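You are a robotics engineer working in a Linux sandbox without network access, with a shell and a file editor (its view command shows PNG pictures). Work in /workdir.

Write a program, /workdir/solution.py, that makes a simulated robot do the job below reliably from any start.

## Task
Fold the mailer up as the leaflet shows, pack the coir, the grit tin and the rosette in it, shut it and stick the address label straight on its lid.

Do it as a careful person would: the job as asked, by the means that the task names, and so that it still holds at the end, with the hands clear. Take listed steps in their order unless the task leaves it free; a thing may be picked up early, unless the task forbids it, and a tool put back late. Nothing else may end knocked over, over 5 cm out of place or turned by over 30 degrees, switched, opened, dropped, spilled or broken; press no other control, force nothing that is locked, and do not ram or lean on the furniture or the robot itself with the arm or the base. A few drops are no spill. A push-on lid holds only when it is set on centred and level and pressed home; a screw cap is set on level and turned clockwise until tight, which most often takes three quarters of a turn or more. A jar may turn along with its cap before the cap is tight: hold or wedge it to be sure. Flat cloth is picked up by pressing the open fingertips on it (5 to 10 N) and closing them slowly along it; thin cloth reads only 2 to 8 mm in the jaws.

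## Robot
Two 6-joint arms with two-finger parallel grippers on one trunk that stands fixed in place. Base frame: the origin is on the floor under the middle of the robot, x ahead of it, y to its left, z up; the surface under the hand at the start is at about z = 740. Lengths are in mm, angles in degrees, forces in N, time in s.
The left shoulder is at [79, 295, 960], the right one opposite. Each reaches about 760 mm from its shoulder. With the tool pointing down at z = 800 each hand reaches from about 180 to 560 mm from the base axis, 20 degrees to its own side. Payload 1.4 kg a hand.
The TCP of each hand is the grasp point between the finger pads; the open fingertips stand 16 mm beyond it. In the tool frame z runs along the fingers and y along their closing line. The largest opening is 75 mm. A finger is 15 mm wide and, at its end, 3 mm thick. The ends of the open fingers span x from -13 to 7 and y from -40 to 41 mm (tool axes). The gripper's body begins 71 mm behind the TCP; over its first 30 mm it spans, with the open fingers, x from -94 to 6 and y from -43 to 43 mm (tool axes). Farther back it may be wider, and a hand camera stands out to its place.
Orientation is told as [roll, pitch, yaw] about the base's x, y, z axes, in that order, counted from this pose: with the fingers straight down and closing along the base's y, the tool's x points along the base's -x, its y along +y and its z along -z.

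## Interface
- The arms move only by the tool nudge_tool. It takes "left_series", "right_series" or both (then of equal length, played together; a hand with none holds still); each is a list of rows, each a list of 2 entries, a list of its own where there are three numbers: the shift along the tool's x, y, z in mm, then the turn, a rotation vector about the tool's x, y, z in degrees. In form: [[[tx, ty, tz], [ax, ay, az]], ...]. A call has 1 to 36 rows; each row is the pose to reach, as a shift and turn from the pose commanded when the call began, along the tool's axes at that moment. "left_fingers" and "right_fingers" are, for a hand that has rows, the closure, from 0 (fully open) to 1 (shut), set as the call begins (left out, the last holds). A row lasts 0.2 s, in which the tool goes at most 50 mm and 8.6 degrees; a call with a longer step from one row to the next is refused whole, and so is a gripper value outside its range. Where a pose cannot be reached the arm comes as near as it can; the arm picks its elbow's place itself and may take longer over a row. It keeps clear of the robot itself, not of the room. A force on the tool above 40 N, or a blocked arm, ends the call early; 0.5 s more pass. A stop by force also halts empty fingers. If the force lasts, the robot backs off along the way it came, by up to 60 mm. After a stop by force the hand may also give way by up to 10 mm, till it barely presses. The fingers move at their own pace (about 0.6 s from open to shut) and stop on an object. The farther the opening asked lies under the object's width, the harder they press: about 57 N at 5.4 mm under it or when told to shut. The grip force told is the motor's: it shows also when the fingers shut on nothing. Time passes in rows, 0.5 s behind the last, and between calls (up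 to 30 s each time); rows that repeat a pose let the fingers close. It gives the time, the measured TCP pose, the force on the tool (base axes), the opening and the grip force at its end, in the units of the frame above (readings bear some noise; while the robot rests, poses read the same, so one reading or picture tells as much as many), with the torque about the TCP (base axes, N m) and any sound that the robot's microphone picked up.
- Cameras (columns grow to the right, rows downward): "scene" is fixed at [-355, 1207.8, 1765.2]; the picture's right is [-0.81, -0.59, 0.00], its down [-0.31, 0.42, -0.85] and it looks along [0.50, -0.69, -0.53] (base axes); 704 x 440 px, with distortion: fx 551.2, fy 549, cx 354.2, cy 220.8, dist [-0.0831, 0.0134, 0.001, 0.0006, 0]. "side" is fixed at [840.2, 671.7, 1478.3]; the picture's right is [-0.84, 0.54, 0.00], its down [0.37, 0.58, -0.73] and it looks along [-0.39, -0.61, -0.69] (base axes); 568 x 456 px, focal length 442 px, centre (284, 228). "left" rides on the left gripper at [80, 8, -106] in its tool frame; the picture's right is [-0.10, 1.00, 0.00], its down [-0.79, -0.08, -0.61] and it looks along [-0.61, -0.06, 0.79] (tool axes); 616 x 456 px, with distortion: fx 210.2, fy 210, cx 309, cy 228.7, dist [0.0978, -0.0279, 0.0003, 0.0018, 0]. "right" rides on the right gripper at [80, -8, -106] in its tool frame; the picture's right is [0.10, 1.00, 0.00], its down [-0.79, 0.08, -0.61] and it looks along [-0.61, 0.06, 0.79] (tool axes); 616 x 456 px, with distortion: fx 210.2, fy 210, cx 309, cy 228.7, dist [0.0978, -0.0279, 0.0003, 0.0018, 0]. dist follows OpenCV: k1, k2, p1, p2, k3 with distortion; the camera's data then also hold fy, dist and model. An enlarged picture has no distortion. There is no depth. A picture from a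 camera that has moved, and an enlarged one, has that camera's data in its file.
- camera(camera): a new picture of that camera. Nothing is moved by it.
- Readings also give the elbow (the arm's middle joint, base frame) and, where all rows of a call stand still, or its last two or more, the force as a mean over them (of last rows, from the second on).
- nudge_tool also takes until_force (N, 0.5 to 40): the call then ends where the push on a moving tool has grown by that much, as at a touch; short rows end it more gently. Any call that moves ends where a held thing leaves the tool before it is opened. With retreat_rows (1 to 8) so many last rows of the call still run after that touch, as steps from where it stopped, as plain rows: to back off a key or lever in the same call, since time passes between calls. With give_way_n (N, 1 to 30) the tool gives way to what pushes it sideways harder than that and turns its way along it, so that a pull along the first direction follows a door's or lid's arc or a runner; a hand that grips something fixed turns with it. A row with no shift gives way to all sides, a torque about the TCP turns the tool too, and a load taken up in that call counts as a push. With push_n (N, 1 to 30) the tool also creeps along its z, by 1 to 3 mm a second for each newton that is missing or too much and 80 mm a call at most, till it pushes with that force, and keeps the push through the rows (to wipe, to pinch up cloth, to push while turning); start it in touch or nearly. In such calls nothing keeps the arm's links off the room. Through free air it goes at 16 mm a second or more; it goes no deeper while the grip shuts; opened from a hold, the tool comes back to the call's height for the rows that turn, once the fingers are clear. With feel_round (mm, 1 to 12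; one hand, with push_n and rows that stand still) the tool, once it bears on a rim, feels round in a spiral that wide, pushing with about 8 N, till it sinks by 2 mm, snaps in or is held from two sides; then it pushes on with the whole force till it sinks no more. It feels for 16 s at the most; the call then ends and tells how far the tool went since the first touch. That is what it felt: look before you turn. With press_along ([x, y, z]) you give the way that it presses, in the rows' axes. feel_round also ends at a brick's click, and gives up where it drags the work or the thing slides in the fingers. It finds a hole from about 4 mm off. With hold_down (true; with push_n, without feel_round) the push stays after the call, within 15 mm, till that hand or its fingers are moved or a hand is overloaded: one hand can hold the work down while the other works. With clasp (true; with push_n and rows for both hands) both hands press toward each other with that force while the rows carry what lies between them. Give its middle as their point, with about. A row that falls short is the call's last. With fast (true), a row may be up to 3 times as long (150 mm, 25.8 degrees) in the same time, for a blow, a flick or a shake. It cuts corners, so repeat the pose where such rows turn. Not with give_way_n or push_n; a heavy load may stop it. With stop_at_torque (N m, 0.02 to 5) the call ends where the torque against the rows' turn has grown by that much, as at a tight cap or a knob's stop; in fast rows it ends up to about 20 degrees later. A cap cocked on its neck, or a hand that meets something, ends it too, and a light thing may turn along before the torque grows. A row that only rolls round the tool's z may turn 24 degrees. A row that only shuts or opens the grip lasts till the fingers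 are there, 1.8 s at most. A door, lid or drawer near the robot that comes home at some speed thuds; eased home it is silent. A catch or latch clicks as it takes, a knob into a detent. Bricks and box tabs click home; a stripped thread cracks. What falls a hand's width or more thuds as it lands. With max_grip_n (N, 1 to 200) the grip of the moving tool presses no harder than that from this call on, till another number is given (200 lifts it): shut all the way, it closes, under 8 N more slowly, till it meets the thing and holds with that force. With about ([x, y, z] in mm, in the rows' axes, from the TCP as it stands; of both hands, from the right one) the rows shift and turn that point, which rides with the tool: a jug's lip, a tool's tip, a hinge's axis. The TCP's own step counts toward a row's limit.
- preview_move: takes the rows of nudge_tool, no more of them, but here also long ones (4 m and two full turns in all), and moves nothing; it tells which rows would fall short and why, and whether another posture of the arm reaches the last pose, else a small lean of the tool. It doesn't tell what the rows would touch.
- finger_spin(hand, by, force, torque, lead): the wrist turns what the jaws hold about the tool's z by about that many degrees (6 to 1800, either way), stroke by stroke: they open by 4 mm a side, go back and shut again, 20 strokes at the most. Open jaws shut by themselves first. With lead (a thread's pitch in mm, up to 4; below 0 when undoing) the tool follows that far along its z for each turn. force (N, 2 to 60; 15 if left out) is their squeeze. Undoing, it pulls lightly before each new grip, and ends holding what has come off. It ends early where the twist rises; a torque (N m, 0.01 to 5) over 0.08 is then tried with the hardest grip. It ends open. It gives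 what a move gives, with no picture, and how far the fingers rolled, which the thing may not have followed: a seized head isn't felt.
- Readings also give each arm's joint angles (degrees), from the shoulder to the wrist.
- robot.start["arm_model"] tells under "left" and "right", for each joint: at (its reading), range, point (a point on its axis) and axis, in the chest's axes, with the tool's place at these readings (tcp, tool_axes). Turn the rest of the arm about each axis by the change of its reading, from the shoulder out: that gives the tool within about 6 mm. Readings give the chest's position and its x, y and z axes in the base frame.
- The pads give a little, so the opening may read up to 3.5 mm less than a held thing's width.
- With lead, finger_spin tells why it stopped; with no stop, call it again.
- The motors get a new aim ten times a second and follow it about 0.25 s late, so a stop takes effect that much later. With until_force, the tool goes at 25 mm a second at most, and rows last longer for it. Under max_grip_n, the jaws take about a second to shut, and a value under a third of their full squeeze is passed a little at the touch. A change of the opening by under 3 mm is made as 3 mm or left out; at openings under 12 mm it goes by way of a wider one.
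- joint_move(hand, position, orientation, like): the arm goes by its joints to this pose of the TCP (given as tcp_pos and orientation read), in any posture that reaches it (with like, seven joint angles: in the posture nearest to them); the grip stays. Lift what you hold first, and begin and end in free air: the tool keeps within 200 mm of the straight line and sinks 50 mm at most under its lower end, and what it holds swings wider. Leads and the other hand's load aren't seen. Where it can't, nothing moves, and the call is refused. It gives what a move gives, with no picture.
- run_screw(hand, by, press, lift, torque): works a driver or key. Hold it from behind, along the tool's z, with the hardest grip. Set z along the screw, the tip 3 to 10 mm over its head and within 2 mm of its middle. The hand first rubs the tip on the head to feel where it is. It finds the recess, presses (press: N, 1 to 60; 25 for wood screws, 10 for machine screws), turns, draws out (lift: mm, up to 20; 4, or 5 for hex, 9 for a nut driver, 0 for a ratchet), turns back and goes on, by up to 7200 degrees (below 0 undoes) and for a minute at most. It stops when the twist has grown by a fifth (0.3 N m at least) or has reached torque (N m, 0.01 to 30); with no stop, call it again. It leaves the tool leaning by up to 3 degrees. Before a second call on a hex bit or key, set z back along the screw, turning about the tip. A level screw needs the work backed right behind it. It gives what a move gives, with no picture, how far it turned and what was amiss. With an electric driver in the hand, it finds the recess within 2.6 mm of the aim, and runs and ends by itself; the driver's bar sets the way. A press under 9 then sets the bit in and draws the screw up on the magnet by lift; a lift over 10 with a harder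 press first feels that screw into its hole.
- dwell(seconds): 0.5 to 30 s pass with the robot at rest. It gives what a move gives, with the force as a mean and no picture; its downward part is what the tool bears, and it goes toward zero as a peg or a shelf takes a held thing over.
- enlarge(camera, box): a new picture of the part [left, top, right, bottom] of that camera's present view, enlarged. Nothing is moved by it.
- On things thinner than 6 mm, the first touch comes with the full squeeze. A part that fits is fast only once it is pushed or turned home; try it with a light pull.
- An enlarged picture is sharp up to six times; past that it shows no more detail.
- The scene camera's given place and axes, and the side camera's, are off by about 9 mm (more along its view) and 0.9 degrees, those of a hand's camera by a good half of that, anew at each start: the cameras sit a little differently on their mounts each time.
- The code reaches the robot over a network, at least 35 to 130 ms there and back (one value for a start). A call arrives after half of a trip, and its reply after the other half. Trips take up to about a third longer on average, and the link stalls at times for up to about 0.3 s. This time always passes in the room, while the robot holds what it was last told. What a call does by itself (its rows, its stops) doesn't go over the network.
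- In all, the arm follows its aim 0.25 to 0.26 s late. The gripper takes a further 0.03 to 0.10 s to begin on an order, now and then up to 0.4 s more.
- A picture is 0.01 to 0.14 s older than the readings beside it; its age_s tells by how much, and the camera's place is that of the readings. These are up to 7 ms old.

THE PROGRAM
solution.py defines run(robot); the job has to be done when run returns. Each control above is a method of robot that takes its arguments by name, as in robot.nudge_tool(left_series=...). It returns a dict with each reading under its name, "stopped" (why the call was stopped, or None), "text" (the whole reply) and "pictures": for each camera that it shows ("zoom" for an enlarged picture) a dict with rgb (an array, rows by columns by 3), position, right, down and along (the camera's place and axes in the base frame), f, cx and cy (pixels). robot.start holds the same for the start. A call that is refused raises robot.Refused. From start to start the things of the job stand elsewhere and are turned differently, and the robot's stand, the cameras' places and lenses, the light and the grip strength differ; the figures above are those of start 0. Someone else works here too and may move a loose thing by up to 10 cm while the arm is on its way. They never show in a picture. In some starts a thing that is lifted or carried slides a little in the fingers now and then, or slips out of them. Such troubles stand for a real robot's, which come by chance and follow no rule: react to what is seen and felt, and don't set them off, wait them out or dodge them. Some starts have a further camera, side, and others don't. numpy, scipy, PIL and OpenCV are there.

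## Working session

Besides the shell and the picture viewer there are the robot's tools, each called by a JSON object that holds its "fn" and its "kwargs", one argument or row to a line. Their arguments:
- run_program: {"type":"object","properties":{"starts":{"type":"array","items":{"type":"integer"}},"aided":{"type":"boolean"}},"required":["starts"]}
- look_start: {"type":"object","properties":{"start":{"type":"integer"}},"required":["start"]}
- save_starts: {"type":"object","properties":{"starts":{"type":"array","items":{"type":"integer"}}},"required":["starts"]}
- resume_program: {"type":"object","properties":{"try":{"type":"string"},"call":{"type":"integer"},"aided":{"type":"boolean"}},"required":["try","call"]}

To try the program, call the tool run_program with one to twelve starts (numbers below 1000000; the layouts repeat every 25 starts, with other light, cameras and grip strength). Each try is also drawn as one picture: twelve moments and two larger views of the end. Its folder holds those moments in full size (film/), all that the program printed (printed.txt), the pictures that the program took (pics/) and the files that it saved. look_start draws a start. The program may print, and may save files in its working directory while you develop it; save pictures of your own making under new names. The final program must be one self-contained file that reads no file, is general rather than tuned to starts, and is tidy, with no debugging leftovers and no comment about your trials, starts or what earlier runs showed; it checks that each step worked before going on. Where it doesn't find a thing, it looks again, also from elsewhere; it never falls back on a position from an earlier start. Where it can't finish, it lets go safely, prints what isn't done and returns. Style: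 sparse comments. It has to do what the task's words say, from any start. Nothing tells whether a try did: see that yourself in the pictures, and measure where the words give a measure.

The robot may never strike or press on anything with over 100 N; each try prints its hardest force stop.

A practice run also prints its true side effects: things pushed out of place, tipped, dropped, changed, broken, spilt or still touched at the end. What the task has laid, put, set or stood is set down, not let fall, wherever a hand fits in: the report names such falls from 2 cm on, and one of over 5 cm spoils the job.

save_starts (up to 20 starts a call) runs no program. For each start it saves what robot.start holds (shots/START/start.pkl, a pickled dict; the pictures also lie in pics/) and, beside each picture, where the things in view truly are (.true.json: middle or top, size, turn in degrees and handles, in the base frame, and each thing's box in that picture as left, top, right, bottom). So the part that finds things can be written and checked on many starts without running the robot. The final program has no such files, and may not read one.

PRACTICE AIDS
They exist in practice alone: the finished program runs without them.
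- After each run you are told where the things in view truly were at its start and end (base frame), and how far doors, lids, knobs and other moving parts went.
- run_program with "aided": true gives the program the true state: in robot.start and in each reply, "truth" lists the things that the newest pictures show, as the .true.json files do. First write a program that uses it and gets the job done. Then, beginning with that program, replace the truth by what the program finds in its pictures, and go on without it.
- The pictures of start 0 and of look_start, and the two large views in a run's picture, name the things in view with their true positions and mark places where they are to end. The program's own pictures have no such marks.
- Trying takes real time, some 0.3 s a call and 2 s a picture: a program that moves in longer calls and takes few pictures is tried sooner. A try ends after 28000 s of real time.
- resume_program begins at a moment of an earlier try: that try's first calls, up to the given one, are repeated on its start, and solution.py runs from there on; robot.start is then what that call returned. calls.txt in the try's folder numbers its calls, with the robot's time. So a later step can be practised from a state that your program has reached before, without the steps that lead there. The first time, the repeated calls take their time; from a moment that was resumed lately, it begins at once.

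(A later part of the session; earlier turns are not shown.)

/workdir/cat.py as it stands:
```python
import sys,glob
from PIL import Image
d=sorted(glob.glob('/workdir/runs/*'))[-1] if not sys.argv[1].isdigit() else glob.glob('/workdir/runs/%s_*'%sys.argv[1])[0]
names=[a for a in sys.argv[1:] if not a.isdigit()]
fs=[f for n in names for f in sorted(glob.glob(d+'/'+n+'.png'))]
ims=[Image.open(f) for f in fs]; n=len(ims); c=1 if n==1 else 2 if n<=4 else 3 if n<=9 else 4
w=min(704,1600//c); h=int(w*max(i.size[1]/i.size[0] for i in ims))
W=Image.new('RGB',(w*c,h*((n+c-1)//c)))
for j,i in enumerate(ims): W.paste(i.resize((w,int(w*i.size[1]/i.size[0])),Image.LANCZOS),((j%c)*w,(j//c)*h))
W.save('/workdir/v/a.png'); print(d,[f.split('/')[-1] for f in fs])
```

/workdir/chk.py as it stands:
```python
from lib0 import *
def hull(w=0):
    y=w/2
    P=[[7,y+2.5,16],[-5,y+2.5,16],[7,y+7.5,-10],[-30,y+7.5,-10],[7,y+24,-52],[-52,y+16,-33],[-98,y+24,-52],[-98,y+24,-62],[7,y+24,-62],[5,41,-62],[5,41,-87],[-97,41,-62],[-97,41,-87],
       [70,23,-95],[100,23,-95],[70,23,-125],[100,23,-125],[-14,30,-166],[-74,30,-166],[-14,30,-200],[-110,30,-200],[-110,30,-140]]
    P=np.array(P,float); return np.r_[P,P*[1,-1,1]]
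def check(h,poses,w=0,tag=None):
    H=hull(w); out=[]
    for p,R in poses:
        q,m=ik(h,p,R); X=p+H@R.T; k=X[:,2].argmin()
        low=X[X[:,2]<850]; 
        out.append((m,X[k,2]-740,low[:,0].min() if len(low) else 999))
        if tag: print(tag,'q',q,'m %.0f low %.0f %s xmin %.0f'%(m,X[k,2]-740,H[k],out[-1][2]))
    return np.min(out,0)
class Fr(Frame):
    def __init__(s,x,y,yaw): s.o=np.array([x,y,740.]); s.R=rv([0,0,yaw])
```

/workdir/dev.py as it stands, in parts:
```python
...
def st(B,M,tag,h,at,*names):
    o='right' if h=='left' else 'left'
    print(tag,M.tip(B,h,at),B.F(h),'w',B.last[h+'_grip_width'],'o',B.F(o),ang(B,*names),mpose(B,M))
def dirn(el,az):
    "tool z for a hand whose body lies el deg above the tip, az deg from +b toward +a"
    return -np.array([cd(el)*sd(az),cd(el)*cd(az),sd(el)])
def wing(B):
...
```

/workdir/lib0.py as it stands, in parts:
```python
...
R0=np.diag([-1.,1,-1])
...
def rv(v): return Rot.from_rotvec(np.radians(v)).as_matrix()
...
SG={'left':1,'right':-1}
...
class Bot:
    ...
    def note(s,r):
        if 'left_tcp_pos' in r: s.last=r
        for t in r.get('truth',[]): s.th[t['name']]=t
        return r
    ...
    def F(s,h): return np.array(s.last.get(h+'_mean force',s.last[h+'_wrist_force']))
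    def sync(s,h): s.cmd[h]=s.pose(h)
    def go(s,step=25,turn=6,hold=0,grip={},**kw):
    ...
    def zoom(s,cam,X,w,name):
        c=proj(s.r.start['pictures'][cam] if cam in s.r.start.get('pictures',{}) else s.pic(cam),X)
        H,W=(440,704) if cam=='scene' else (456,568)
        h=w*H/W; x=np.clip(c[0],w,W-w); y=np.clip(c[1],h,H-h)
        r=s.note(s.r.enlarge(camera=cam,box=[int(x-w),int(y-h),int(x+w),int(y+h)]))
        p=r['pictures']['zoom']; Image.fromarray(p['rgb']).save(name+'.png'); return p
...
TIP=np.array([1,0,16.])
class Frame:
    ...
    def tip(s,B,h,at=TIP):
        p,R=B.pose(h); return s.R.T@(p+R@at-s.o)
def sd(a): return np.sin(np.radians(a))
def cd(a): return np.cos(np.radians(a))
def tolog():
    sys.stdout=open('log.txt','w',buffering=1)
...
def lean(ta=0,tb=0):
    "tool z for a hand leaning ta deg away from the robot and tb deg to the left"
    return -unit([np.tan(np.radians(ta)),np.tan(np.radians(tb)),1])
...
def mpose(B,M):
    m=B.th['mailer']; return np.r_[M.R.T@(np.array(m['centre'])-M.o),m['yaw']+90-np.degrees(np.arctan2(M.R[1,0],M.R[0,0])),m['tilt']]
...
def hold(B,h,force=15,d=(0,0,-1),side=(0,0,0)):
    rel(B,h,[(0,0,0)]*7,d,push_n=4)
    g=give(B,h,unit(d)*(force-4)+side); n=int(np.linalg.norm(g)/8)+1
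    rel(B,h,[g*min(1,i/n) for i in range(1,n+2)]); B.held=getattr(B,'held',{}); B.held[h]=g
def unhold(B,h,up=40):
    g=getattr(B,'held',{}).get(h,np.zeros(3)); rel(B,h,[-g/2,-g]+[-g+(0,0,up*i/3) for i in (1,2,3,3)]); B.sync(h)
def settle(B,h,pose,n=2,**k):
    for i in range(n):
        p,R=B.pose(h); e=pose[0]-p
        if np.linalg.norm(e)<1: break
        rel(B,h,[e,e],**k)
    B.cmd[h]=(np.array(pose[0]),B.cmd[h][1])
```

```bash
cd /workdir; ./lg; python3 cat.py 's[0-9]*'
```

```text
hold [203.8 165.9  14.2] [-1.2  0.2  2.3] w 74.9 o [ 0.9 -4.3 23.8] [0.0, 0.0, -0.0] [0. 0. 2. 0. 0.]
down [203.6 165.7  -2.8] [-0.7  0.3  2.8] w 74.9 o [ 0.6 -4.4 23.9] [0.0, 0.0, -0.0] [0. 0. 2. 0. 0.]
pre [204.5 149.   -3.7] [-9.8  9.9  7.1] w 74.9 o [-1.1 -4.8 24. ] [-0.0, 0.0, -0.0] [0. 0. 2. 0. 0.]
up [205.1 136.   36.6] [ 1.3  5.9 -1.5] w 74.9 o [-1.4 -5.4 23.2] [39.6, 0.0, -0.0] [0. 0. 2. 0. 0.]
off [201.8 176.7  43.8] [11.7 -3.6 -1.8] w 74.9 o [-0.6 -4.9 24.1] [14.8, 0.0, -0.1] [0. 0. 2. 0. 0.]
pre [198.7 172.9  12.1] [-0.9  0.2  2. ] w 0.0 o [-1.8 -4.4 23.5] [14.8, 0.0, -0.1] [0. 0. 2. 0. 0.]
set [194.  171.5   2.1] [-0.6  0.2 -1.7] w 0.0 o [-1.6 -4.2 23.8] [14.8, 0.0, -0.1] [0. 0. 2. 0. 0.]
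in [191.4 122.3   2.5] [12.6  4.4 -5.1] w 0.0 o [-0.7 -5.1 23.9] [29.0, 0.0, -0.1] [0. 0. 2. 0. 0.]
held [192.6 120.6   3.1] [ 7.1  1.9 -2.9] w 0.0 o [-4.1 -1.8 29.8] [22.8, -0.0, 0.3] [-0.9 -6.   1.  -1.   0. ]
(10, 130, 115, 36, -5) [194.8 117.7  14.5] [-1.6  1.1 -1.6] w 0.0 o [-5.1 -2.2 27.9] [43.7, -0.0, -0.6, 1.5] [ 3.  -0.9  1.  -1.   0. ]
  SHORT ["left hand out of reach, approached as far as the arm can: row 1 (row 1: the arm can't take that pose from this posture; short by 5.0 mm and 1.0 degrees)"]
(20, 128, 105, 34, 0) [192.6 116.   21.7] [ 3.5  1.3 -1.8] w 0.0 o [-5.6 -2.4 27.7] [45.2, -0.0, -0.4, 1.0] [ 3.  -0.9  1.  -1.   0. ]
  SHORT ["left hand out of reach, approached as far as the arm can: row 1 (row 1: the arm can't take that pose from this posture; short by 7.0 mm and 2.0 degrees)"]
(35, 120, 95, 33, 10) [188.7 114.4  20.7] [-3.6  1.  -2.6] w 0.0 o [-4.8 -1.8 27.4] [39.4, -0.0, -0.0, 0.6] [ 3.  -0.9  1.  -1.   0. ]
  SHORT ["left hand out of reach, approached as far as the arm can: row 1 (row 1: the arm can't take that pose from this posture; short by 5.0 mm and 1.0 degrees)"]
(50, 100, 85, 33, 18) [190.4 112.9  29.1] [-2.1  1.8  3. ] w 0.0 o [-4.2 -0.5 28. ] [40.7, -0.0, -0.5, 0.8] [ 3.  -0.9  1.  -1.   0. ]
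  SHORT ["left hand out of reach, approached as far as the arm can: row 4 (row 4: the arm can't take that pose from this posture; short by 8.0 mm and 2.0 degrees)"]
(65, 75, 82, 35, 20) [165.2 105.9  40.2] [-2.9  1.4  1.3] w 0.0 o [-4.3 -0.8 27.4] [55.9, -0.0, 0.1, 0.7] [ 3.  -0.9  1.  -1.   0. ]
(80, 60, 80, 38, 20) [71.8 75.5 64.5] [ 9.5  0.  -2.8] w 0.0 o [-5.  -1.3 28. ] [26.1, -0.0, 0.1, 1.0] [ 4.  -0.9  1.  -2.   0. ]
(100, 58, 80, 42, 15) [45.2 77.3 67.1] [ 7.3  0.7 -2.2] w 0.0 o [-5.1 -1.9 28.4] [26.1, -0.0, 0.1, 1.0] [ 4.  -0.9  1.  -2.   0. ]
(120, 58, 80, 45, 10) [25.4 76.5 60.5] [ 6.8  0.1 -3.5] w 0.0 o [-6.  -1.5 27. ] [26.1, -0.0, 0.1, 1.0] [ 4.  -0.9  1.  -2.   0. ]
27 47.9 s enlarge
/workdir/runs/034_start15 ['s020.png', 's050.png', 's080.png', 's120.png']
```

View /workdir/v/a.png

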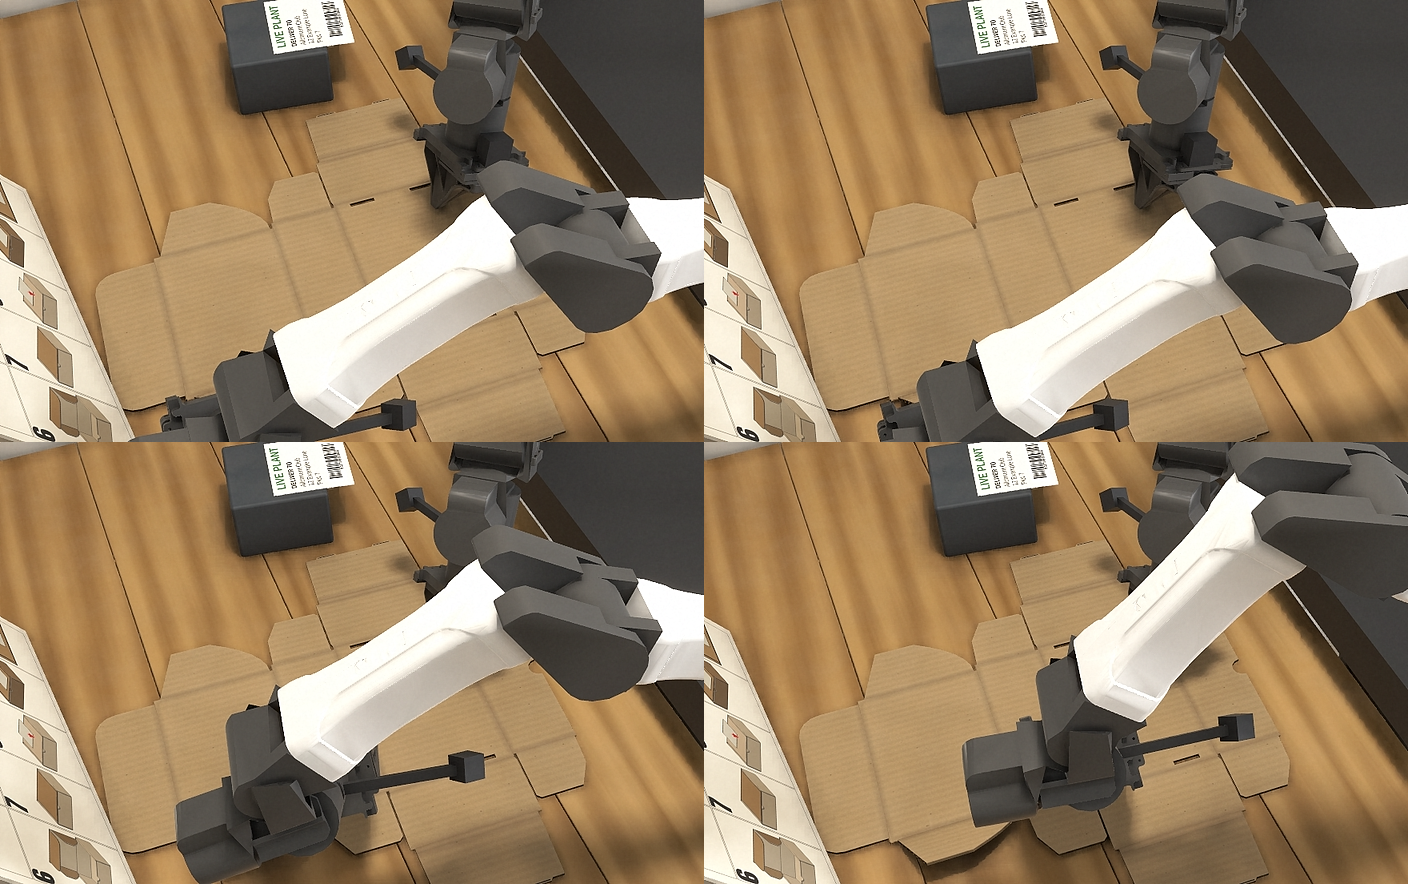

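```bash
cd /workdir; cat >> dev.py <<'EOF'
def rel2(B,ways,along=(0,0,-1),**kw):
    a={}
    for h,ds in ways.items():
        p,R=B.cmd[h]; a[h+'_series']=[[(R.T@np.array(d,float)).round(3).tolist(),[0,0,0]] for d in ds]; B.cmd[h]=(p+ds[-1],R)
    r=B.note(B.r.nudge_tool(**a,**kw))
    if r['stopped']: print('  STOP',r['stopped'])
    return r
def drag(B,x,y,yaw,pts=((10,135),(10,-135))):
    M=Frame(B); T=Frame(B); T.o=np.array([x,y,740.]); T.R=rv([0,0,yaw])
    P={h:np.r_[p,0.] for h,p in zip(SG,pts)}
    at=lambda F,h,z: (F.o+F.R@P[h]+(0,0,z)-R0@TIP,R0)
    B.go(**{h:[at(M,h,70),at(M,h,14)] for h in SG},grip={h:1 for h in SG},hold=1)
    rel2(B,{h:[(0,0,0)]*7 for h in SG},push_n=6); print('down',[M.tip(B,h) for h in SG],[B.F(h) for h in SG],mpose(B,M))
    d={h:at(T,h,0)[0]-at(M,h,0)[0] for h in SG}; n=int(max(np.linalg.norm(v) for v in d.values())/12)+1
    rel2(B,{h:[d[h]*min(1,i/n) for i in range(1,n+2)] for h in SG},push_n=6); print('moved',[T.tip(B,h) for h in SG],[B.F(h) for h in SG],mpose(B,T))
    rel2(B,{h:[(0,0,z) for z in (15,40,70,70)] for h in SG}); print('up',[T.tip(B,h) for h in SG],mpose(B,T))
    for h in SG: B.sync(h)
def pinchwing(B):
    M=Frame(B); s=lambda t: st(B,M,t,'left',EDGE,'left lid wing','lid','back wall')
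    LO=np.array([7,22,16.]); W=lambda b,z: M((190,b,z),dirn(42,0),at=LO)
    B.go(left=[W(176,50),W(170,8)],grip={'left':.41},hold=1); settle(B,'left',W(170,5)); s('set')
    B.go(left=W(128,5),step=10,hold=1); s('in')
    B.go(left=M((190,93+24*cd(42),1.5+24*sd(42)),dirn(42,0),at=EDGE),grip={'left':1},step=3,hold=3); s('shut')
    unhold(B,'right',60); s('free')
    zH=lean(-15,-15); H=lambda z: M((-42,-55,z),zH,(0,-1,0))
    B.go(right=[H(80),H(14)],hold=1); hold(B,'right',25); s('held')
def carry(M,th,e,inc=0,r=126,rw=24):
    rh=np.array([cd(th),0,sd(th)]); n=np.array([-sd(th),0,cd(th)]); w=np.array([0,cd(e),0])+n*sd(e)
    return M(np.array([64,93,1.5])+r*rh+rw*w,-(w*cd(inc)+rh*sd(inc)),-rh,at=EDGE)
EOF
cat > solution.py <<'EOF'
import sys; sys.path.insert(0,'/workdir')
from dev import *
def run(robot):
    tolog(); B=Bot(robot); drag(B,320,0,0); wing(B); pinchwing(B)
    M=Frame(B); s=lambda t: st(B,M,t,'left',EDGE,'left lid wing','lid','back wall','tuck flap')
    for w in [(10,40),(20,38),(30,35),(45,32),(60,30),(70,30),(80,30)]:
        B.go(left=carry(M,*w),step=10); s(w)
        if w[0] in(20,45,70,80): B.zoom('scene',M((80,0,60))[0],130,'s%03d'%w[0])
EOF
```

```text
(no output)
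```

{"fn": "run_program", "kwargs": {
  "starts": [15],
  "aided": true
}}

```text
start 15: the program ran to its end; ended at 57 s after 31 calls; force stops 1, the hardest at 40 N; side effects: parcel is still touched; parcel left dust is still touched; picture: runs/035_start15/film.png
truly, at the start (base frame, mm): mailer middle [368.0, 19.0, 741.0], turned -91.0 degrees; coir middle [482.0, 425.0, 760.0], turned -83.0 degrees; mailer inside top [372.0, 19.0, 743.0], turned -91.0 degrees; grit tin middle [398.0, 415.0, 760.0], turned -83.0 degrees; rosette middle [315.0, 407.0, 766.0], turned -83.0 degrees; address label middle [375.0, -320.0, 815.0], turned -100.0 degrees; mailer right front ear middle [269.0, -109.0, 741.0], turned to -0.0 degrees (shut 90.0, open 0.0); mailer front wall middle [269.0, 20.0, 741.0], turned to 0.0 degrees (shut 90.0, open 0.0); mailer right outer wall middle [366.0, -119.0, 741.0], turned to 0.0 degrees (shut 90.0, open 0.0); mailer right wall top middle [365.0, -157.0, 741.0], turned to 0.0 degrees (shut 90.0, open 0.0); mailer right inner wall middle [365.0, -194.0, 741.0], turned to 0.0 degrees (shut 90.0, open 0.0); mailer left front ear middle [272.0, 149.0, 741.0], turned to -0.0 degrees (shut 90.0, open 0.0); mailer right back ear middle [463.0, -111.0, 741.0], turned to 0.0 degrees (shut 90.0, open 0.0); mailer back wall middle [466.0, 18.0, 741.0], turned to -0.0 degrees (shut 90.0, open 0.0); mailer left outer wall middle [369.0, 157.0, 741.0], turned to 0.0 degrees (shut 90.0, open 0.0); goods board middle [398.0, 415.0, 744.0], turned -83.0 degrees
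truly, at the end (base frame, mm): mailer middle [340.0, -10.0, 742.0], turned -94.0 degrees; coir middle [482.0, 425.0, 760.0], turned -83.0 degrees; mailer inside top [344.0, -10.0, 743.0], turned -94.0 degrees; grit tin middle [398.0, 415.0, 760.0], turned -83.0 degrees; rosette middle [315.0, 407.0, 766.0], turned -83.0 degrees; address label middle [375.0, -320.0, 815.0], turned -100.0 degrees; mailer left lid wing middle [432.0, 96.0, 872.0], turned to 37.7 degrees (shut 90.0, open 0.0); mailer front wall middle [242.0, -3.0, 742.0], turned to 0.1 degrees (shut 90.0, open 0.0); mailer right outer wall middle [331.0, -148.0, 742.0], turned to 0.2 degrees (shut 90.0, open 0.0); mailer right front ear middle [234.0, -132.0, 742.0], turned to 0.2 degrees (shut 90.0, open 0.0); mailer left back ear middle [424.0, 113.0, 773.0], turned to 0.3 degrees (shut 90.0, open 0.0); mailer back wall middle [416.0, -15.0, 774.0], turned to 69.5 degrees (shut 90.0, open 0.0); mailer right wall top middle [328.0, -186.0, 742.0], turned to 0.2 degrees (shut 90.0, open 0.0); mailer right back ear middle [407.0, -144.0, 773.0], turned to 0.1 degrees (shut 90.0, open 0.0); mailer lid middle [440.0, -17.0, 868.0], turned to 9.5 degrees (shut 90.0, open 0.0); mailer left outer wall middle [350.0, 128.0, 742.0], turned to 0.0 degrees (shut 90.0, open 0.0)
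truly, parts that move: mailer right front ear turns from 90 (shut) to 0 (open) degrees: -0 at the start, -0 to 0.2 on the way, 0.2 at the end; mailer front wall turns from 90 (shut) to 0 (open) degrees: 0 at the start, 0 to 0.1 on the way, 0.1 at the end; mailer right outer wall turns from 90 (shut) to 0 (open) degrees: 0 at the start, 0 to 0.2 on the way, 0.2 at the end; mailer right wall top turns from 90 (shut) to 0 (open) degrees: 0 at the start, 0 to 0.4 on the way, 0.2 at the end; mailer right inner wall turns from 90 (shut) to 0 (open) degrees: 0 at the start, 0 to 0 on the way, -0 at the end; mailer left front ear turns from 90 (shut) to 0 (open) degrees: -0 at the start, -0 to -0 on the way, 0 at the end; mailer right back ear turns from 90 (shut) to 0 (open) degrees: 0 at the start, 0 to 0.1 on the way, 0.1 at the end; mailer back wall turns from 90 (shut) to 0 (open) degrees: -0 at the start, -0.1 to 69.5 on the way, 69.5 at the end
```

```bash
cd /workdir; ./lg; python3 cat.py 's[0-9]*'
```

```text
down [array([  9. , 135.4,   1.7]), array([  10.6, -135.3,    1.2])] [array([-0.6,  0. ,  4.4]), array([-1. , -0.1,  5.3])] [0. 0. 1. 0. 0.]
moved [array([ 31.8, 139.6,   2.1]), array([  32.7, -124.5,    2.8])] [array([6.1, 2.5, 7.7]), array([ 7.7,  0.3, 11.7])] [29. 11.  1. -1.  0.]
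up [array([ 13.7, 136. ,  67.9]), array([  10.5, -134.1,   69.2])] [26. 10.  2. -1.  0.]
hold [198.9 167.5  15.4] [1.  0.  2.3] w 74.9 o [-1.1 -4.1 24.4] [0.0, 0.0, -0.0] [0. 0. 2. 0. 0.]
down [199.  167.4  -1.8] [-1.2  0.5  2.7] w 74.9 o [-0.  -4.  24.6] [0.0, 0.0, -0.0] [0. 0. 2. 0. 0.]
pre [199.2 148.7  -3.3] [-9.8  9.9  5.8] w 74.9 o [-1.4 -4.4 24.9] [0.0, 0.0, -0.1] [0. 0. 2. 0. 0.]
up [199.4 135.   37.6] [-1.5  5.  -0.5] w 74.9 o [-0.7 -4.7 23.7] [41.1, 0.0, -0.1] [0. 0. 2. 0. 0.]
off [196.9 177.4  43. ] [ 9.9 -2.6 -2.1] w 74.9 o [-3.1 -4.7 25.8] [15.6, 0.0, -0.1] [0. 0. 2. 0. 0.]
set [195.9 155.5  24. ] [ 0.9 -0.2 -1.3] w 44.1 o [-1.9 -4.  24.8] [15.6, 0.0, -0.1] [0. 0. 2. 0. 0.]
  STOP stopped in row 6 (left hand): the force on the tool passed its limit at 40 N (the readings are from after the stop); the commanded pose is now the measured one
in [197.8 129.5  28.7] [-4.2  0.4 -0.3] w 44.1 o [-2.3 -2.2  6.5] [16.7, 0.0, -0.1] [0. 0. 2. 0. 0.]
shut [193.  118.7  30.5] [ 7.6 14.8 11.9] w 1.8 o [-1.5 -3.   8.3] [39.4, 0.0, -0.1] [ 0.1 -8.   2.   1.   0. ]
free [190.7 107.   29.5] [-9.1  1.9  7.6] w 2.1 o [-0.5 -0.3 -3.4] [37.7, 0.0, -0.0] [ -8.7 -18.2   2.   -1.    0. ]
held [190.9 107.   29.4] [-4.3  0.8  6. ] w 2.1 o [-4.  -0.3 27.4] [37.6, 0.0, -0.0] [ -8.7 -18.2   1.   -1.    0. ]
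(10, 40) [190.7 122.1  40. ] [ 6.1 13.6  6.2] w 2.1 o [-4.8 -1.7 27.3] [41.0, 8.2, -0.0, 0.1] [0. 0. 1. 0. 0.]
(20, 38) [184.  122.6  52.3] [7.6 6.7 0.7] w 2.1 o [-5.4 -1.1 27.8] [41.9, 14.9, 3.0, 0.1] [ 1. -1.  1.  0.  0.]
(30, 35) [175.6 122.9  67.4] [ 8.8  3.7 -2.3] w 2.1 o [-5.1 -1.5 26.4] [40.7, 17.1, 10.7, 0.1] [ 1. -1.  1. -1.  0.]
(45, 32) [155.9 123.7  92. ] [ 8.5  2.  -3.8] w 2.1 o [-5.2 -1.2 27.4] [38.7, 16.5, 27.0, 0.1] [ 2.  -0.9  1.  -1.   0. ]
(60, 30) [129.  124.5 110.2] [ 6.1  1.6 -4.2] w 2.1 o [-4.7 -2.  26.6] [37.2, 15.1, 43.9, 0.1] [ 2.  -0.9  1.  -1.   0. ]
(70, 30) [105.6 123.6 120. ] [ 4.8  3.4 -4. ] w 2.1 o [-5.  -2.1 27.1] [37.3, 11.9, 58.1, 0.1] [ 3.1 -1.9  1.  -2.   0. ]
(80, 30) [ 83.8 124.1 123.4] [2.9 5.3 2.6] w 2.1 o [-5.9 -2.6 28.5] [37.7, 9.4, 69.2, 0.1] [ 3.1 -1.9  2.  -2.   0. ]
31 57.3 s enlarge
/workdir/runs/035_start15 ['s020.png', 's045.png', 's070.png', 's080.png']
```

View /workdir/v/a.png

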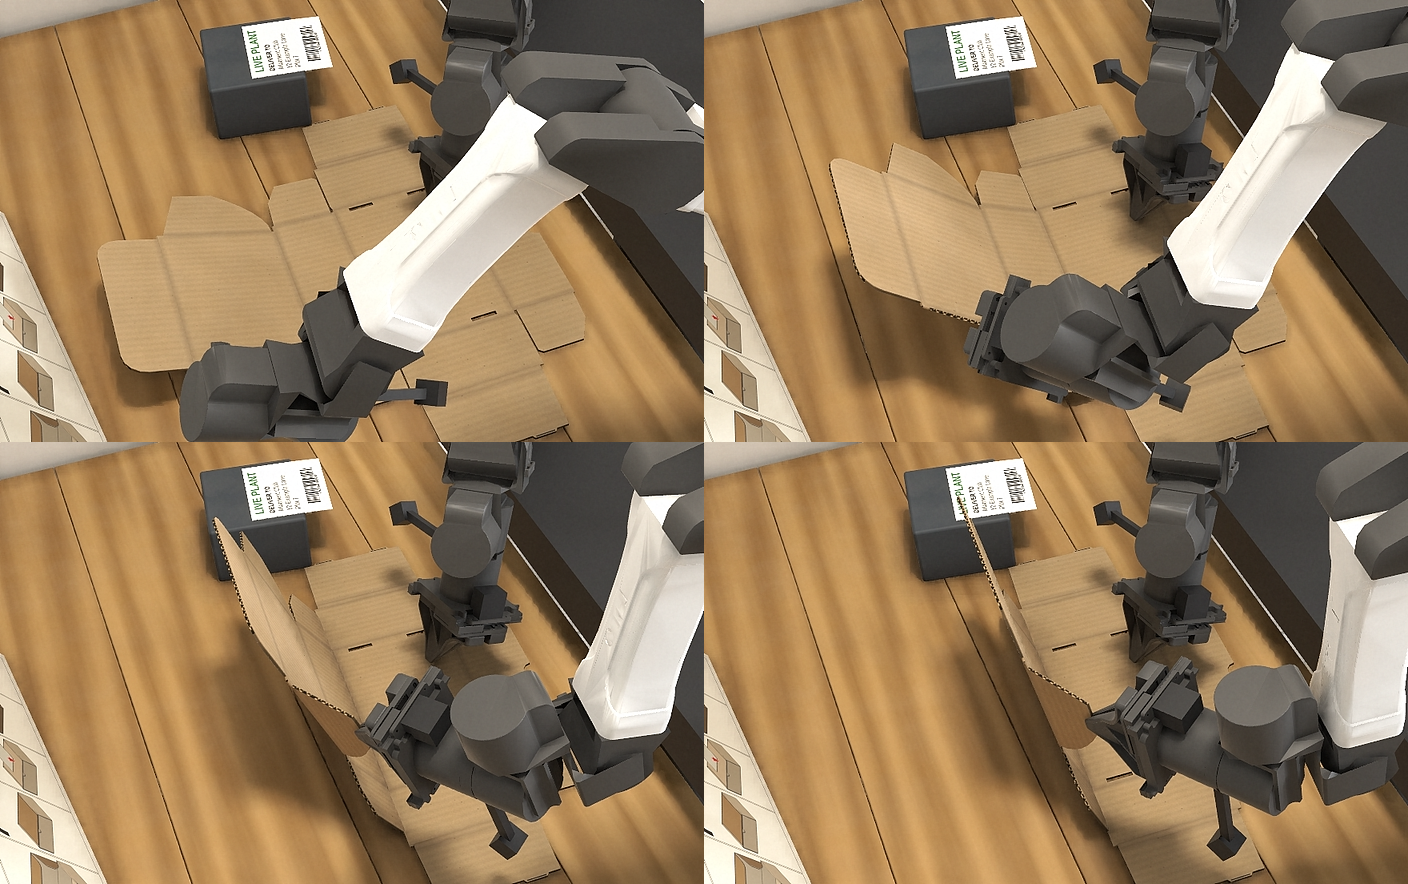

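```bash
cd /workdir; cat > t1.py <<'EOF'
from chk import *
from dev import carry,dirn,EDGE
for e in (30,40):
  for x,y,yaw in [(320,0,0),(340,-10,-4),(320,60,0),(320,-60,0),(320,0,10),(320,0,-10)]:
    print(e,x,y,yaw,[check('left',[carry(Fr(x,y,yaw),t,e,0,rw=36)],3)[:2].round().tolist() for t in (0,60,90,100,110,120)])
def push(M,th,el,az,r=58,b=80,roll=None):
    t=th if roll is None else roll
    n=np.array([-sd(t),0,cd(t)])
    return M(np.array([64,b,1.5])+r*np.array([cd(th),0,sd(th)])-2*np.array([-sd(th),0,cd(th)]),dirn(el,az),n,at=EDGE)
for x,y,yaw in [(320,0,0),(340,-10,-4),(320,60,0),(320,-60,0),(320,0,10),(320,0,-10)]:
    print(x,y,yaw,[check('left',[push(Fr(x,y,yaw),*w)],0)[:2].round().tolist() for w in [(45,33,20),(45,33,35),(55,35,30),(90,45,20),(120,50,10,58,80,90),(160,50,0,58,80,90)]])
EOF
python3 t1.py
```

```text
30 320 0 0 [[19.0, 16.0], [31.0, 57.0], [-25.0, 34.0], [-55.0, 15.0], [-80.0, -5.0], [-97.0, -24.0]]
30 340 -10 -4 [[-3.0, 16.0], [29.0, 57.0], [-15.0, 34.0], [-42.0, 15.0], [-66.0, -5.0], [-85.0, -24.0]]
30 320 60 0 [[11.0, 16.0], [22.0, 57.0], [-24.0, 34.0], [-63.0, 15.0], [-95.0, -5.0], [-117.0, -24.0]]
30 320 -60 0 [[23.0, 16.0], [35.0, 57.0], [-22.0, 34.0], [-46.0, 15.0], [-68.0, -5.0], [-83.0, -24.0]]
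30 320 0 10 [[29.0, 16.0], [22.0, 57.0], [-43.0, 34.0], [-76.0, 15.0], [-97.0, -5.0], [-106.0, -24.0]]
30 320 0 -10 [[-11.0, 16.0], [24.0, 57.0], [-13.0, 34.0], [-43.0, 15.0], [-71.0, -5.0], [-92.0, -24.0]]
40 320 0 0 [[20.0, 22.0], [29.0, 69.0], [-35.0, 34.0], [-68.0, 11.0], [-91.0, -12.0], [-102.0, -36.0]]
40 340 -10 -4 [[-1.0, 22.0], [39.0, 69.0], [-22.0, 34.0], [-52.0, 11.0], [-76.0, -12.0], [-91.0, -36.0]]
40 320 60 0 [[16.0, 22.0], [30.0, 69.0], [-36.0, 34.0], [-75.0, 11.0], [-100.0, -12.0], [-114.0, -36.0]]
40 320 -60 0 [[21.0, 22.0], [32.0, 69.0], [-27.0, 34.0], [-55.0, 11.0], [-76.0, -12.0], [-88.0, -36.0]]
40 320 0 10 [[39.0, 22.0], [18.0, 69.0], [-54.0, 34.0], [-87.0, 11.0], [-102.0, -12.0], [-107.0, -36.0]]
40 320 0 -10 [[-7.0, 22.0], [37.0, 69.0], [-21.0, 34.0], [-52.0, 11.0], [-78.0, -12.0], [-95.0, -36.0]]
320 0 0 [[25.0, -4.0], [-15.0, -7.0], [7.0, 9.0], [38.0, 56.0], [48.0, 50.0], [50.0, 22.0]]
340 -10 -4 [[4.0, -4.0], [-23.0, -7.0], [-12.0, 9.0], [27.0, 56.0], [48.0, 50.0], [49.0, 22.0]]
320 60 0 [[15.0, -4.0], [-21.0, -7.0], [-0.0, 9.0], [31.0, 56.0], [48.0, 50.0], [48.0, 22.0]]
320 -60 0 [[25.0, -4.0], [-8.0, -7.0], [8.0, 9.0], [43.0, 56.0], [50.0, 50.0], [53.0, 22.0]]
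320 0 10 [[31.0, -4.0], [17.0, -7.0], [30.0, 9.0], [43.0, 56.0], [50.0, 50.0], [40.0, 22.0]]
320 0 -10 [[-9.0, -4.0], [-27.0, -7.0], [-16.0, 9.0], [21.0, 56.0], [44.0, 50.0], [48.0, 22.0]]
```

```bash
cd /workdir; cat >> dev.py <<'EOF'
def push(M,th,el,az,r=58,b=78,roll=90,off=2):
    n=np.array([-sd(roll),0,cd(roll)])
    return M(np.array([64,b,1.5])+r*np.array([cd(th),0,sd(th)])-off*np.array([-sd(th),0,cd(th)]),dirn(el,az),n,at=EDGE)
EOF
cat > solution.py <<'EOF'
import sys; sys.path.insert(0,'/workdir')
from dev import *
def run(robot):
    tolog(); B=Bot(robot)
    M=Frame(B); s=lambda t: st(B,M,t,'left',EDGE,'left lid wing','left back ear','lid','back wall')
    B.go(left=carry(M,88,24,10,r=132,rw=41),step=10); s('88')
    B.go(left=carry(M,70,24,10,rw=41),step=15); s('70')
    B.go(left=[carry(M,62,24,10,rw=41),carry(M,60,24,10,rw=85)],grip={'left':.3},step=15); s('off')
    B.go(left=[push(M,40,33,20,r=75,b=190,off=15),push(M,40,33,20,r=62,b=170,off=15)],grip={'left':1},step=15); s('pre')
    B.zoom('scene',M((80,0,60))[0],130,'s000')
    B.go(left=push(M,40,33,20,r=60,b=120,off=12),step=10); s('in1')
    for w in [(48,33,22,58,90),(60,34,25),(75,38,25),(90,42,20),(105,45,15),(120,48,10)]:
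        B.go(left=push(M,*w),step=10); s(w)
        if w[0] in(48,90,120): B.zoom('scene',M((80,0,60))[0],130,'s%03d'%w[0])
EOF
```

```text
(no output)
```

{"fn": "resume_program", "kwargs": {
  "try": "035_start15",
  "call": 31,
  "aided": true
}}

```text
start 15: the program ran to its end; ended at 74 s after 19 calls; force stops 1, the hardest at 40 N; side effects: parcel is still touched; parcel left dust is still touched; picture: runs/036_start15/film.png
truly, at the start (base frame, mm): mailer middle [368.0, 19.0, 741.0], turned -91.0 degrees; coir middle [482.0, 425.0, 760.0], turned -83.0 degrees; mailer inside top [372.0, 19.0, 743.0], turned -91.0 degrees; grit tin middle [398.0, 415.0, 760.0], turned -83.0 degrees; rosette middle [315.0, 407.0, 766.0], turned -83.0 degrees; address label middle [375.0, -320.0, 815.0], turned -100.0 degrees; mailer right front ear middle [269.0, -109.0, 741.0], turned to -0.0 degrees (shut 90.0, open 0.0); mailer front wall middle [269.0, 20.0, 741.0], turned to 0.0 degrees (shut 90.0, open 0.0); mailer right outer wall middle [366.0, -119.0, 741.0], turned to 0.0 degrees (shut 90.0, open 0.0); mailer right wall top middle [365.0, -157.0, 741.0], turned to 0.0 degrees (shut 90.0, open 0.0); mailer right inner wall middle [365.0, -194.0, 741.0], turned to 0.0 degrees (shut 90.0, open 0.0); mailer left front ear middle [272.0, 149.0, 741.0], turned to -0.0 degrees (shut 90.0, open 0.0); mailer right back ear middle [463.0, -111.0, 741.0], turned to 0.0 degrees (shut 90.0, open 0.0); mailer back wall middle [466.0, 18.0, 741.0], turned to -0.0 degrees (shut 90.0, open 0.0); mailer left outer wall middle [369.0, 157.0, 741.0], turned to 0.0 degrees (shut 90.0, open 0.0); goods board middle [398.0, 415.0, 744.0], turned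 -83.0 degrees
truly, at the end (base frame, mm): mailer middle [343.0, -10.0, 741.0], turned -95.0 degrees; coir middle [482.0, 425.0, 760.0], turned -83.0 degrees; mailer inside top [347.0, -10.0, 743.0], turned -95.0 degrees; grit tin middle [398.0, 415.0, 760.0], turned -83.0 degrees; rosette middle [315.0, 407.0, 766.0], turned -83.0 degrees; address label middle [375.0, -320.0, 815.0], turned -100.0 degrees; mailer left back ear middle [447.0, 111.0, 756.0], turned to 0.3 degrees (shut 90.0, open 0.0); mailer front wall middle [245.0, -2.0, 742.0], turned to 1.2 degrees (shut 90.0, open 0.0); mailer right outer wall middle [332.0, -147.0, 742.0], turned to 0.7 degrees (shut 90.0, open 0.0); mailer left outer wall middle [355.0, 128.0, 742.0], turned to 0.0 degrees (shut 90.0, open 0.0); mailer right front ear middle [236.0, -130.0, 743.0], turned to 1.2 degrees (shut 90.0, open 0.0); mailer back wall middle [438.0, -18.0, 757.0], turned to 25.7 degrees (shut 90.0, open 0.0); mailer left lid wing middle [516.0, 79.0, 827.0], turned to 64.9 degrees (shut 90.0, open 0.0); mailer left wall top middle [358.0, 166.0, 742.0], turned to 0.6 degrees (shut 90.0, open 0.0); mailer right wall top middle [329.0, -185.0, 742.0], turned to 0.2 degrees (shut 90.0, open 0.0); mailer right back ear middle [426.0, -146.0, 756.0], turned to 0.7 degrees (shut 90.0, open 0.0)
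truly, parts that move: mailer right front ear turns from 90 (shut) to 0 (open) degrees: -0 at the start, -0 to 2.1 on the way, 1.2 at the end; mailer front wall turns from 90 (shut) to 0 (open) degrees: 0 at the start, 0 to 1.3 on the way, 1.2 at the end; mailer right outer wall turns from 90 (shut) to 0 (open) degrees: 0 at the start, 0 to 2.2 on the way, 0.7 at the end; mailer right wall top turns from 90 (shut) to 0 (open) degrees: 0 at the start, 0 to 0.5 on the way, 0.2 at the end; mailer right inner wall turns from 90 (shut) to 0 (open) degrees: 0 at the start, -0.2 to 0 on the way, -0.2 at the end; mailer left front ear turns from 90 (shut) to 0 (open) degrees: -0 at the start, -0 to -0 on the way, 0 at the end; mailer right back ear turns from 90 (shut) to 0 (open) degrees: 0 at the start, -0.4 to 0.8 on the way, 0.7 at the end; mailer back wall turns from 90 (shut) to 0 (open) degrees: -0 at the start, -0.1 to 83 on the way, 25.7 at the end
```

```bash
cd /workdir; ./lg; python3 cat.py 's[0-9]*'
```

```text
88 [ 55.7 131.5 133. ] [ 1.9  2.6 -5.8] w 2.1 o [-5.3 -1.6 28.8] [26.5, 0.3, 9.5, 83.0] [0. 0. 5. 0. 2.]
70 [ 95.8 129.8 130. ] [-2.   8.5  2.5] w 2.1 o [-4.7 -1.9 27.5] [26.2, 0.3, 10.5, 64.5] [ 3.   0.2  5.  -1.   2. ]
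off [ 94.5 159.8 131.9] [-5.7 -1.8  0.2] w 52.1 o [-4.5 -1.4 24.6] [20.7, 0.3, 10.5, 28.9] [ 3.   0.2  1.  -1.   0. ]
  SHORT ['left hand out of reach, approached as far as the arm can: row 9 (row 9: joint 4 at its end (1 is at the shoulder); short by 5.0 mm and 3.0 degrees)', 'stops so far: 1, the hardest at 40 N']
pre [123.2 170.   65.1] [-2.8 -0.5  2. ] w 0.0 o [-4.4 -1.5 23.5] [20.7, 0.3, 10.5, 28.9] [ 3.   0.2  1.  -1.   0. ]
  SHORT ['left hand out of reach, approached as far as the arm can: row 3 (row 3: joint 4 at its end (1 is at the shoulder); short by 9.0 mm and 3.0 degrees)', 'stops so far: 1, the hardest at 40 N']
in1 [113.5 154.6  55.7] [0.2 0.9 1.7] w 0.0 o [-3.6 -0.8 23. ] [20.7, 0.3, 10.5, 28.9] [ 3.   0.2  1.  -1.   0. ]
  SHORT ['left hand out of reach, approached as far as the arm can: row 5 (row 5: joint 4 at its end (1 is at the shoulder); short by 8.0 mm and 2.0 degrees)', 'stops so far: 1, the hardest at 40 N']
(48, 33, 22, 58, 90) [108.6 119.5  46.3] [-5.1  2.7  4.6] w 0.0 o [-4.1 -1.6 23.6] [24.2, 0.3, 10.5, 21.7] [ 3.   0.2  1.  -1.   0. ]
  SHORT ['left hand out of reach, approached as far as the arm can: row 3 (row 3: joint 4 at its end (1 is at the shoulder); short by 8.0 mm and 2.0 degrees)', 'stops so far: 1, the hardest at 40 N']
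(60, 34, 25) [103.4 103.2  47.5] [2.9 4.3 3.7] w 0.0 o [-5.  -1.8 24.2] [39.8, 0.3, 3.2, 11.6] [ 3.   0.2  1.  -1.   0. ]
(75, 38, 25) [75.3 79.4 51.1] [ 0.2  3.4 -2.9] w 0.0 o [-3.4 -1.8 22.4] [72.7, 0.3, 3.1, 6.1] [ 3.   0.2  1.  -1.   0. ]
(90, 42, 20) [62.5 78.9 56.4] [ 8.8  1.5 -2.4] w 0.0 o [-3.8 -0.6 23.1] [69.9, 0.3, 3.1, 14.3] [ 3.   0.2  1.  -1.   0. ]
(105, 45, 15) [55.  78.2 55. ] [8.8 2.4 1. ] w 0.0 o [-3.9 -0.3 23.6] [67.0, 0.3, 3.1, 21.2] [ 3.   0.2  1.  -1.   0. ]
(120, 48, 10) [49.  76.8 50.9] [9.8 1.5 1.5] w 0.0 o [-3.8 -2.  24.1] [65.5, 0.3, 3.1, 26.3] [ 3.   0.2  1.  -1.   0. ]
50 74.1 s enlarge
/workdir/runs/036_start15 ['s000.png', 's048.png', 's090.png', 's120.png']
```

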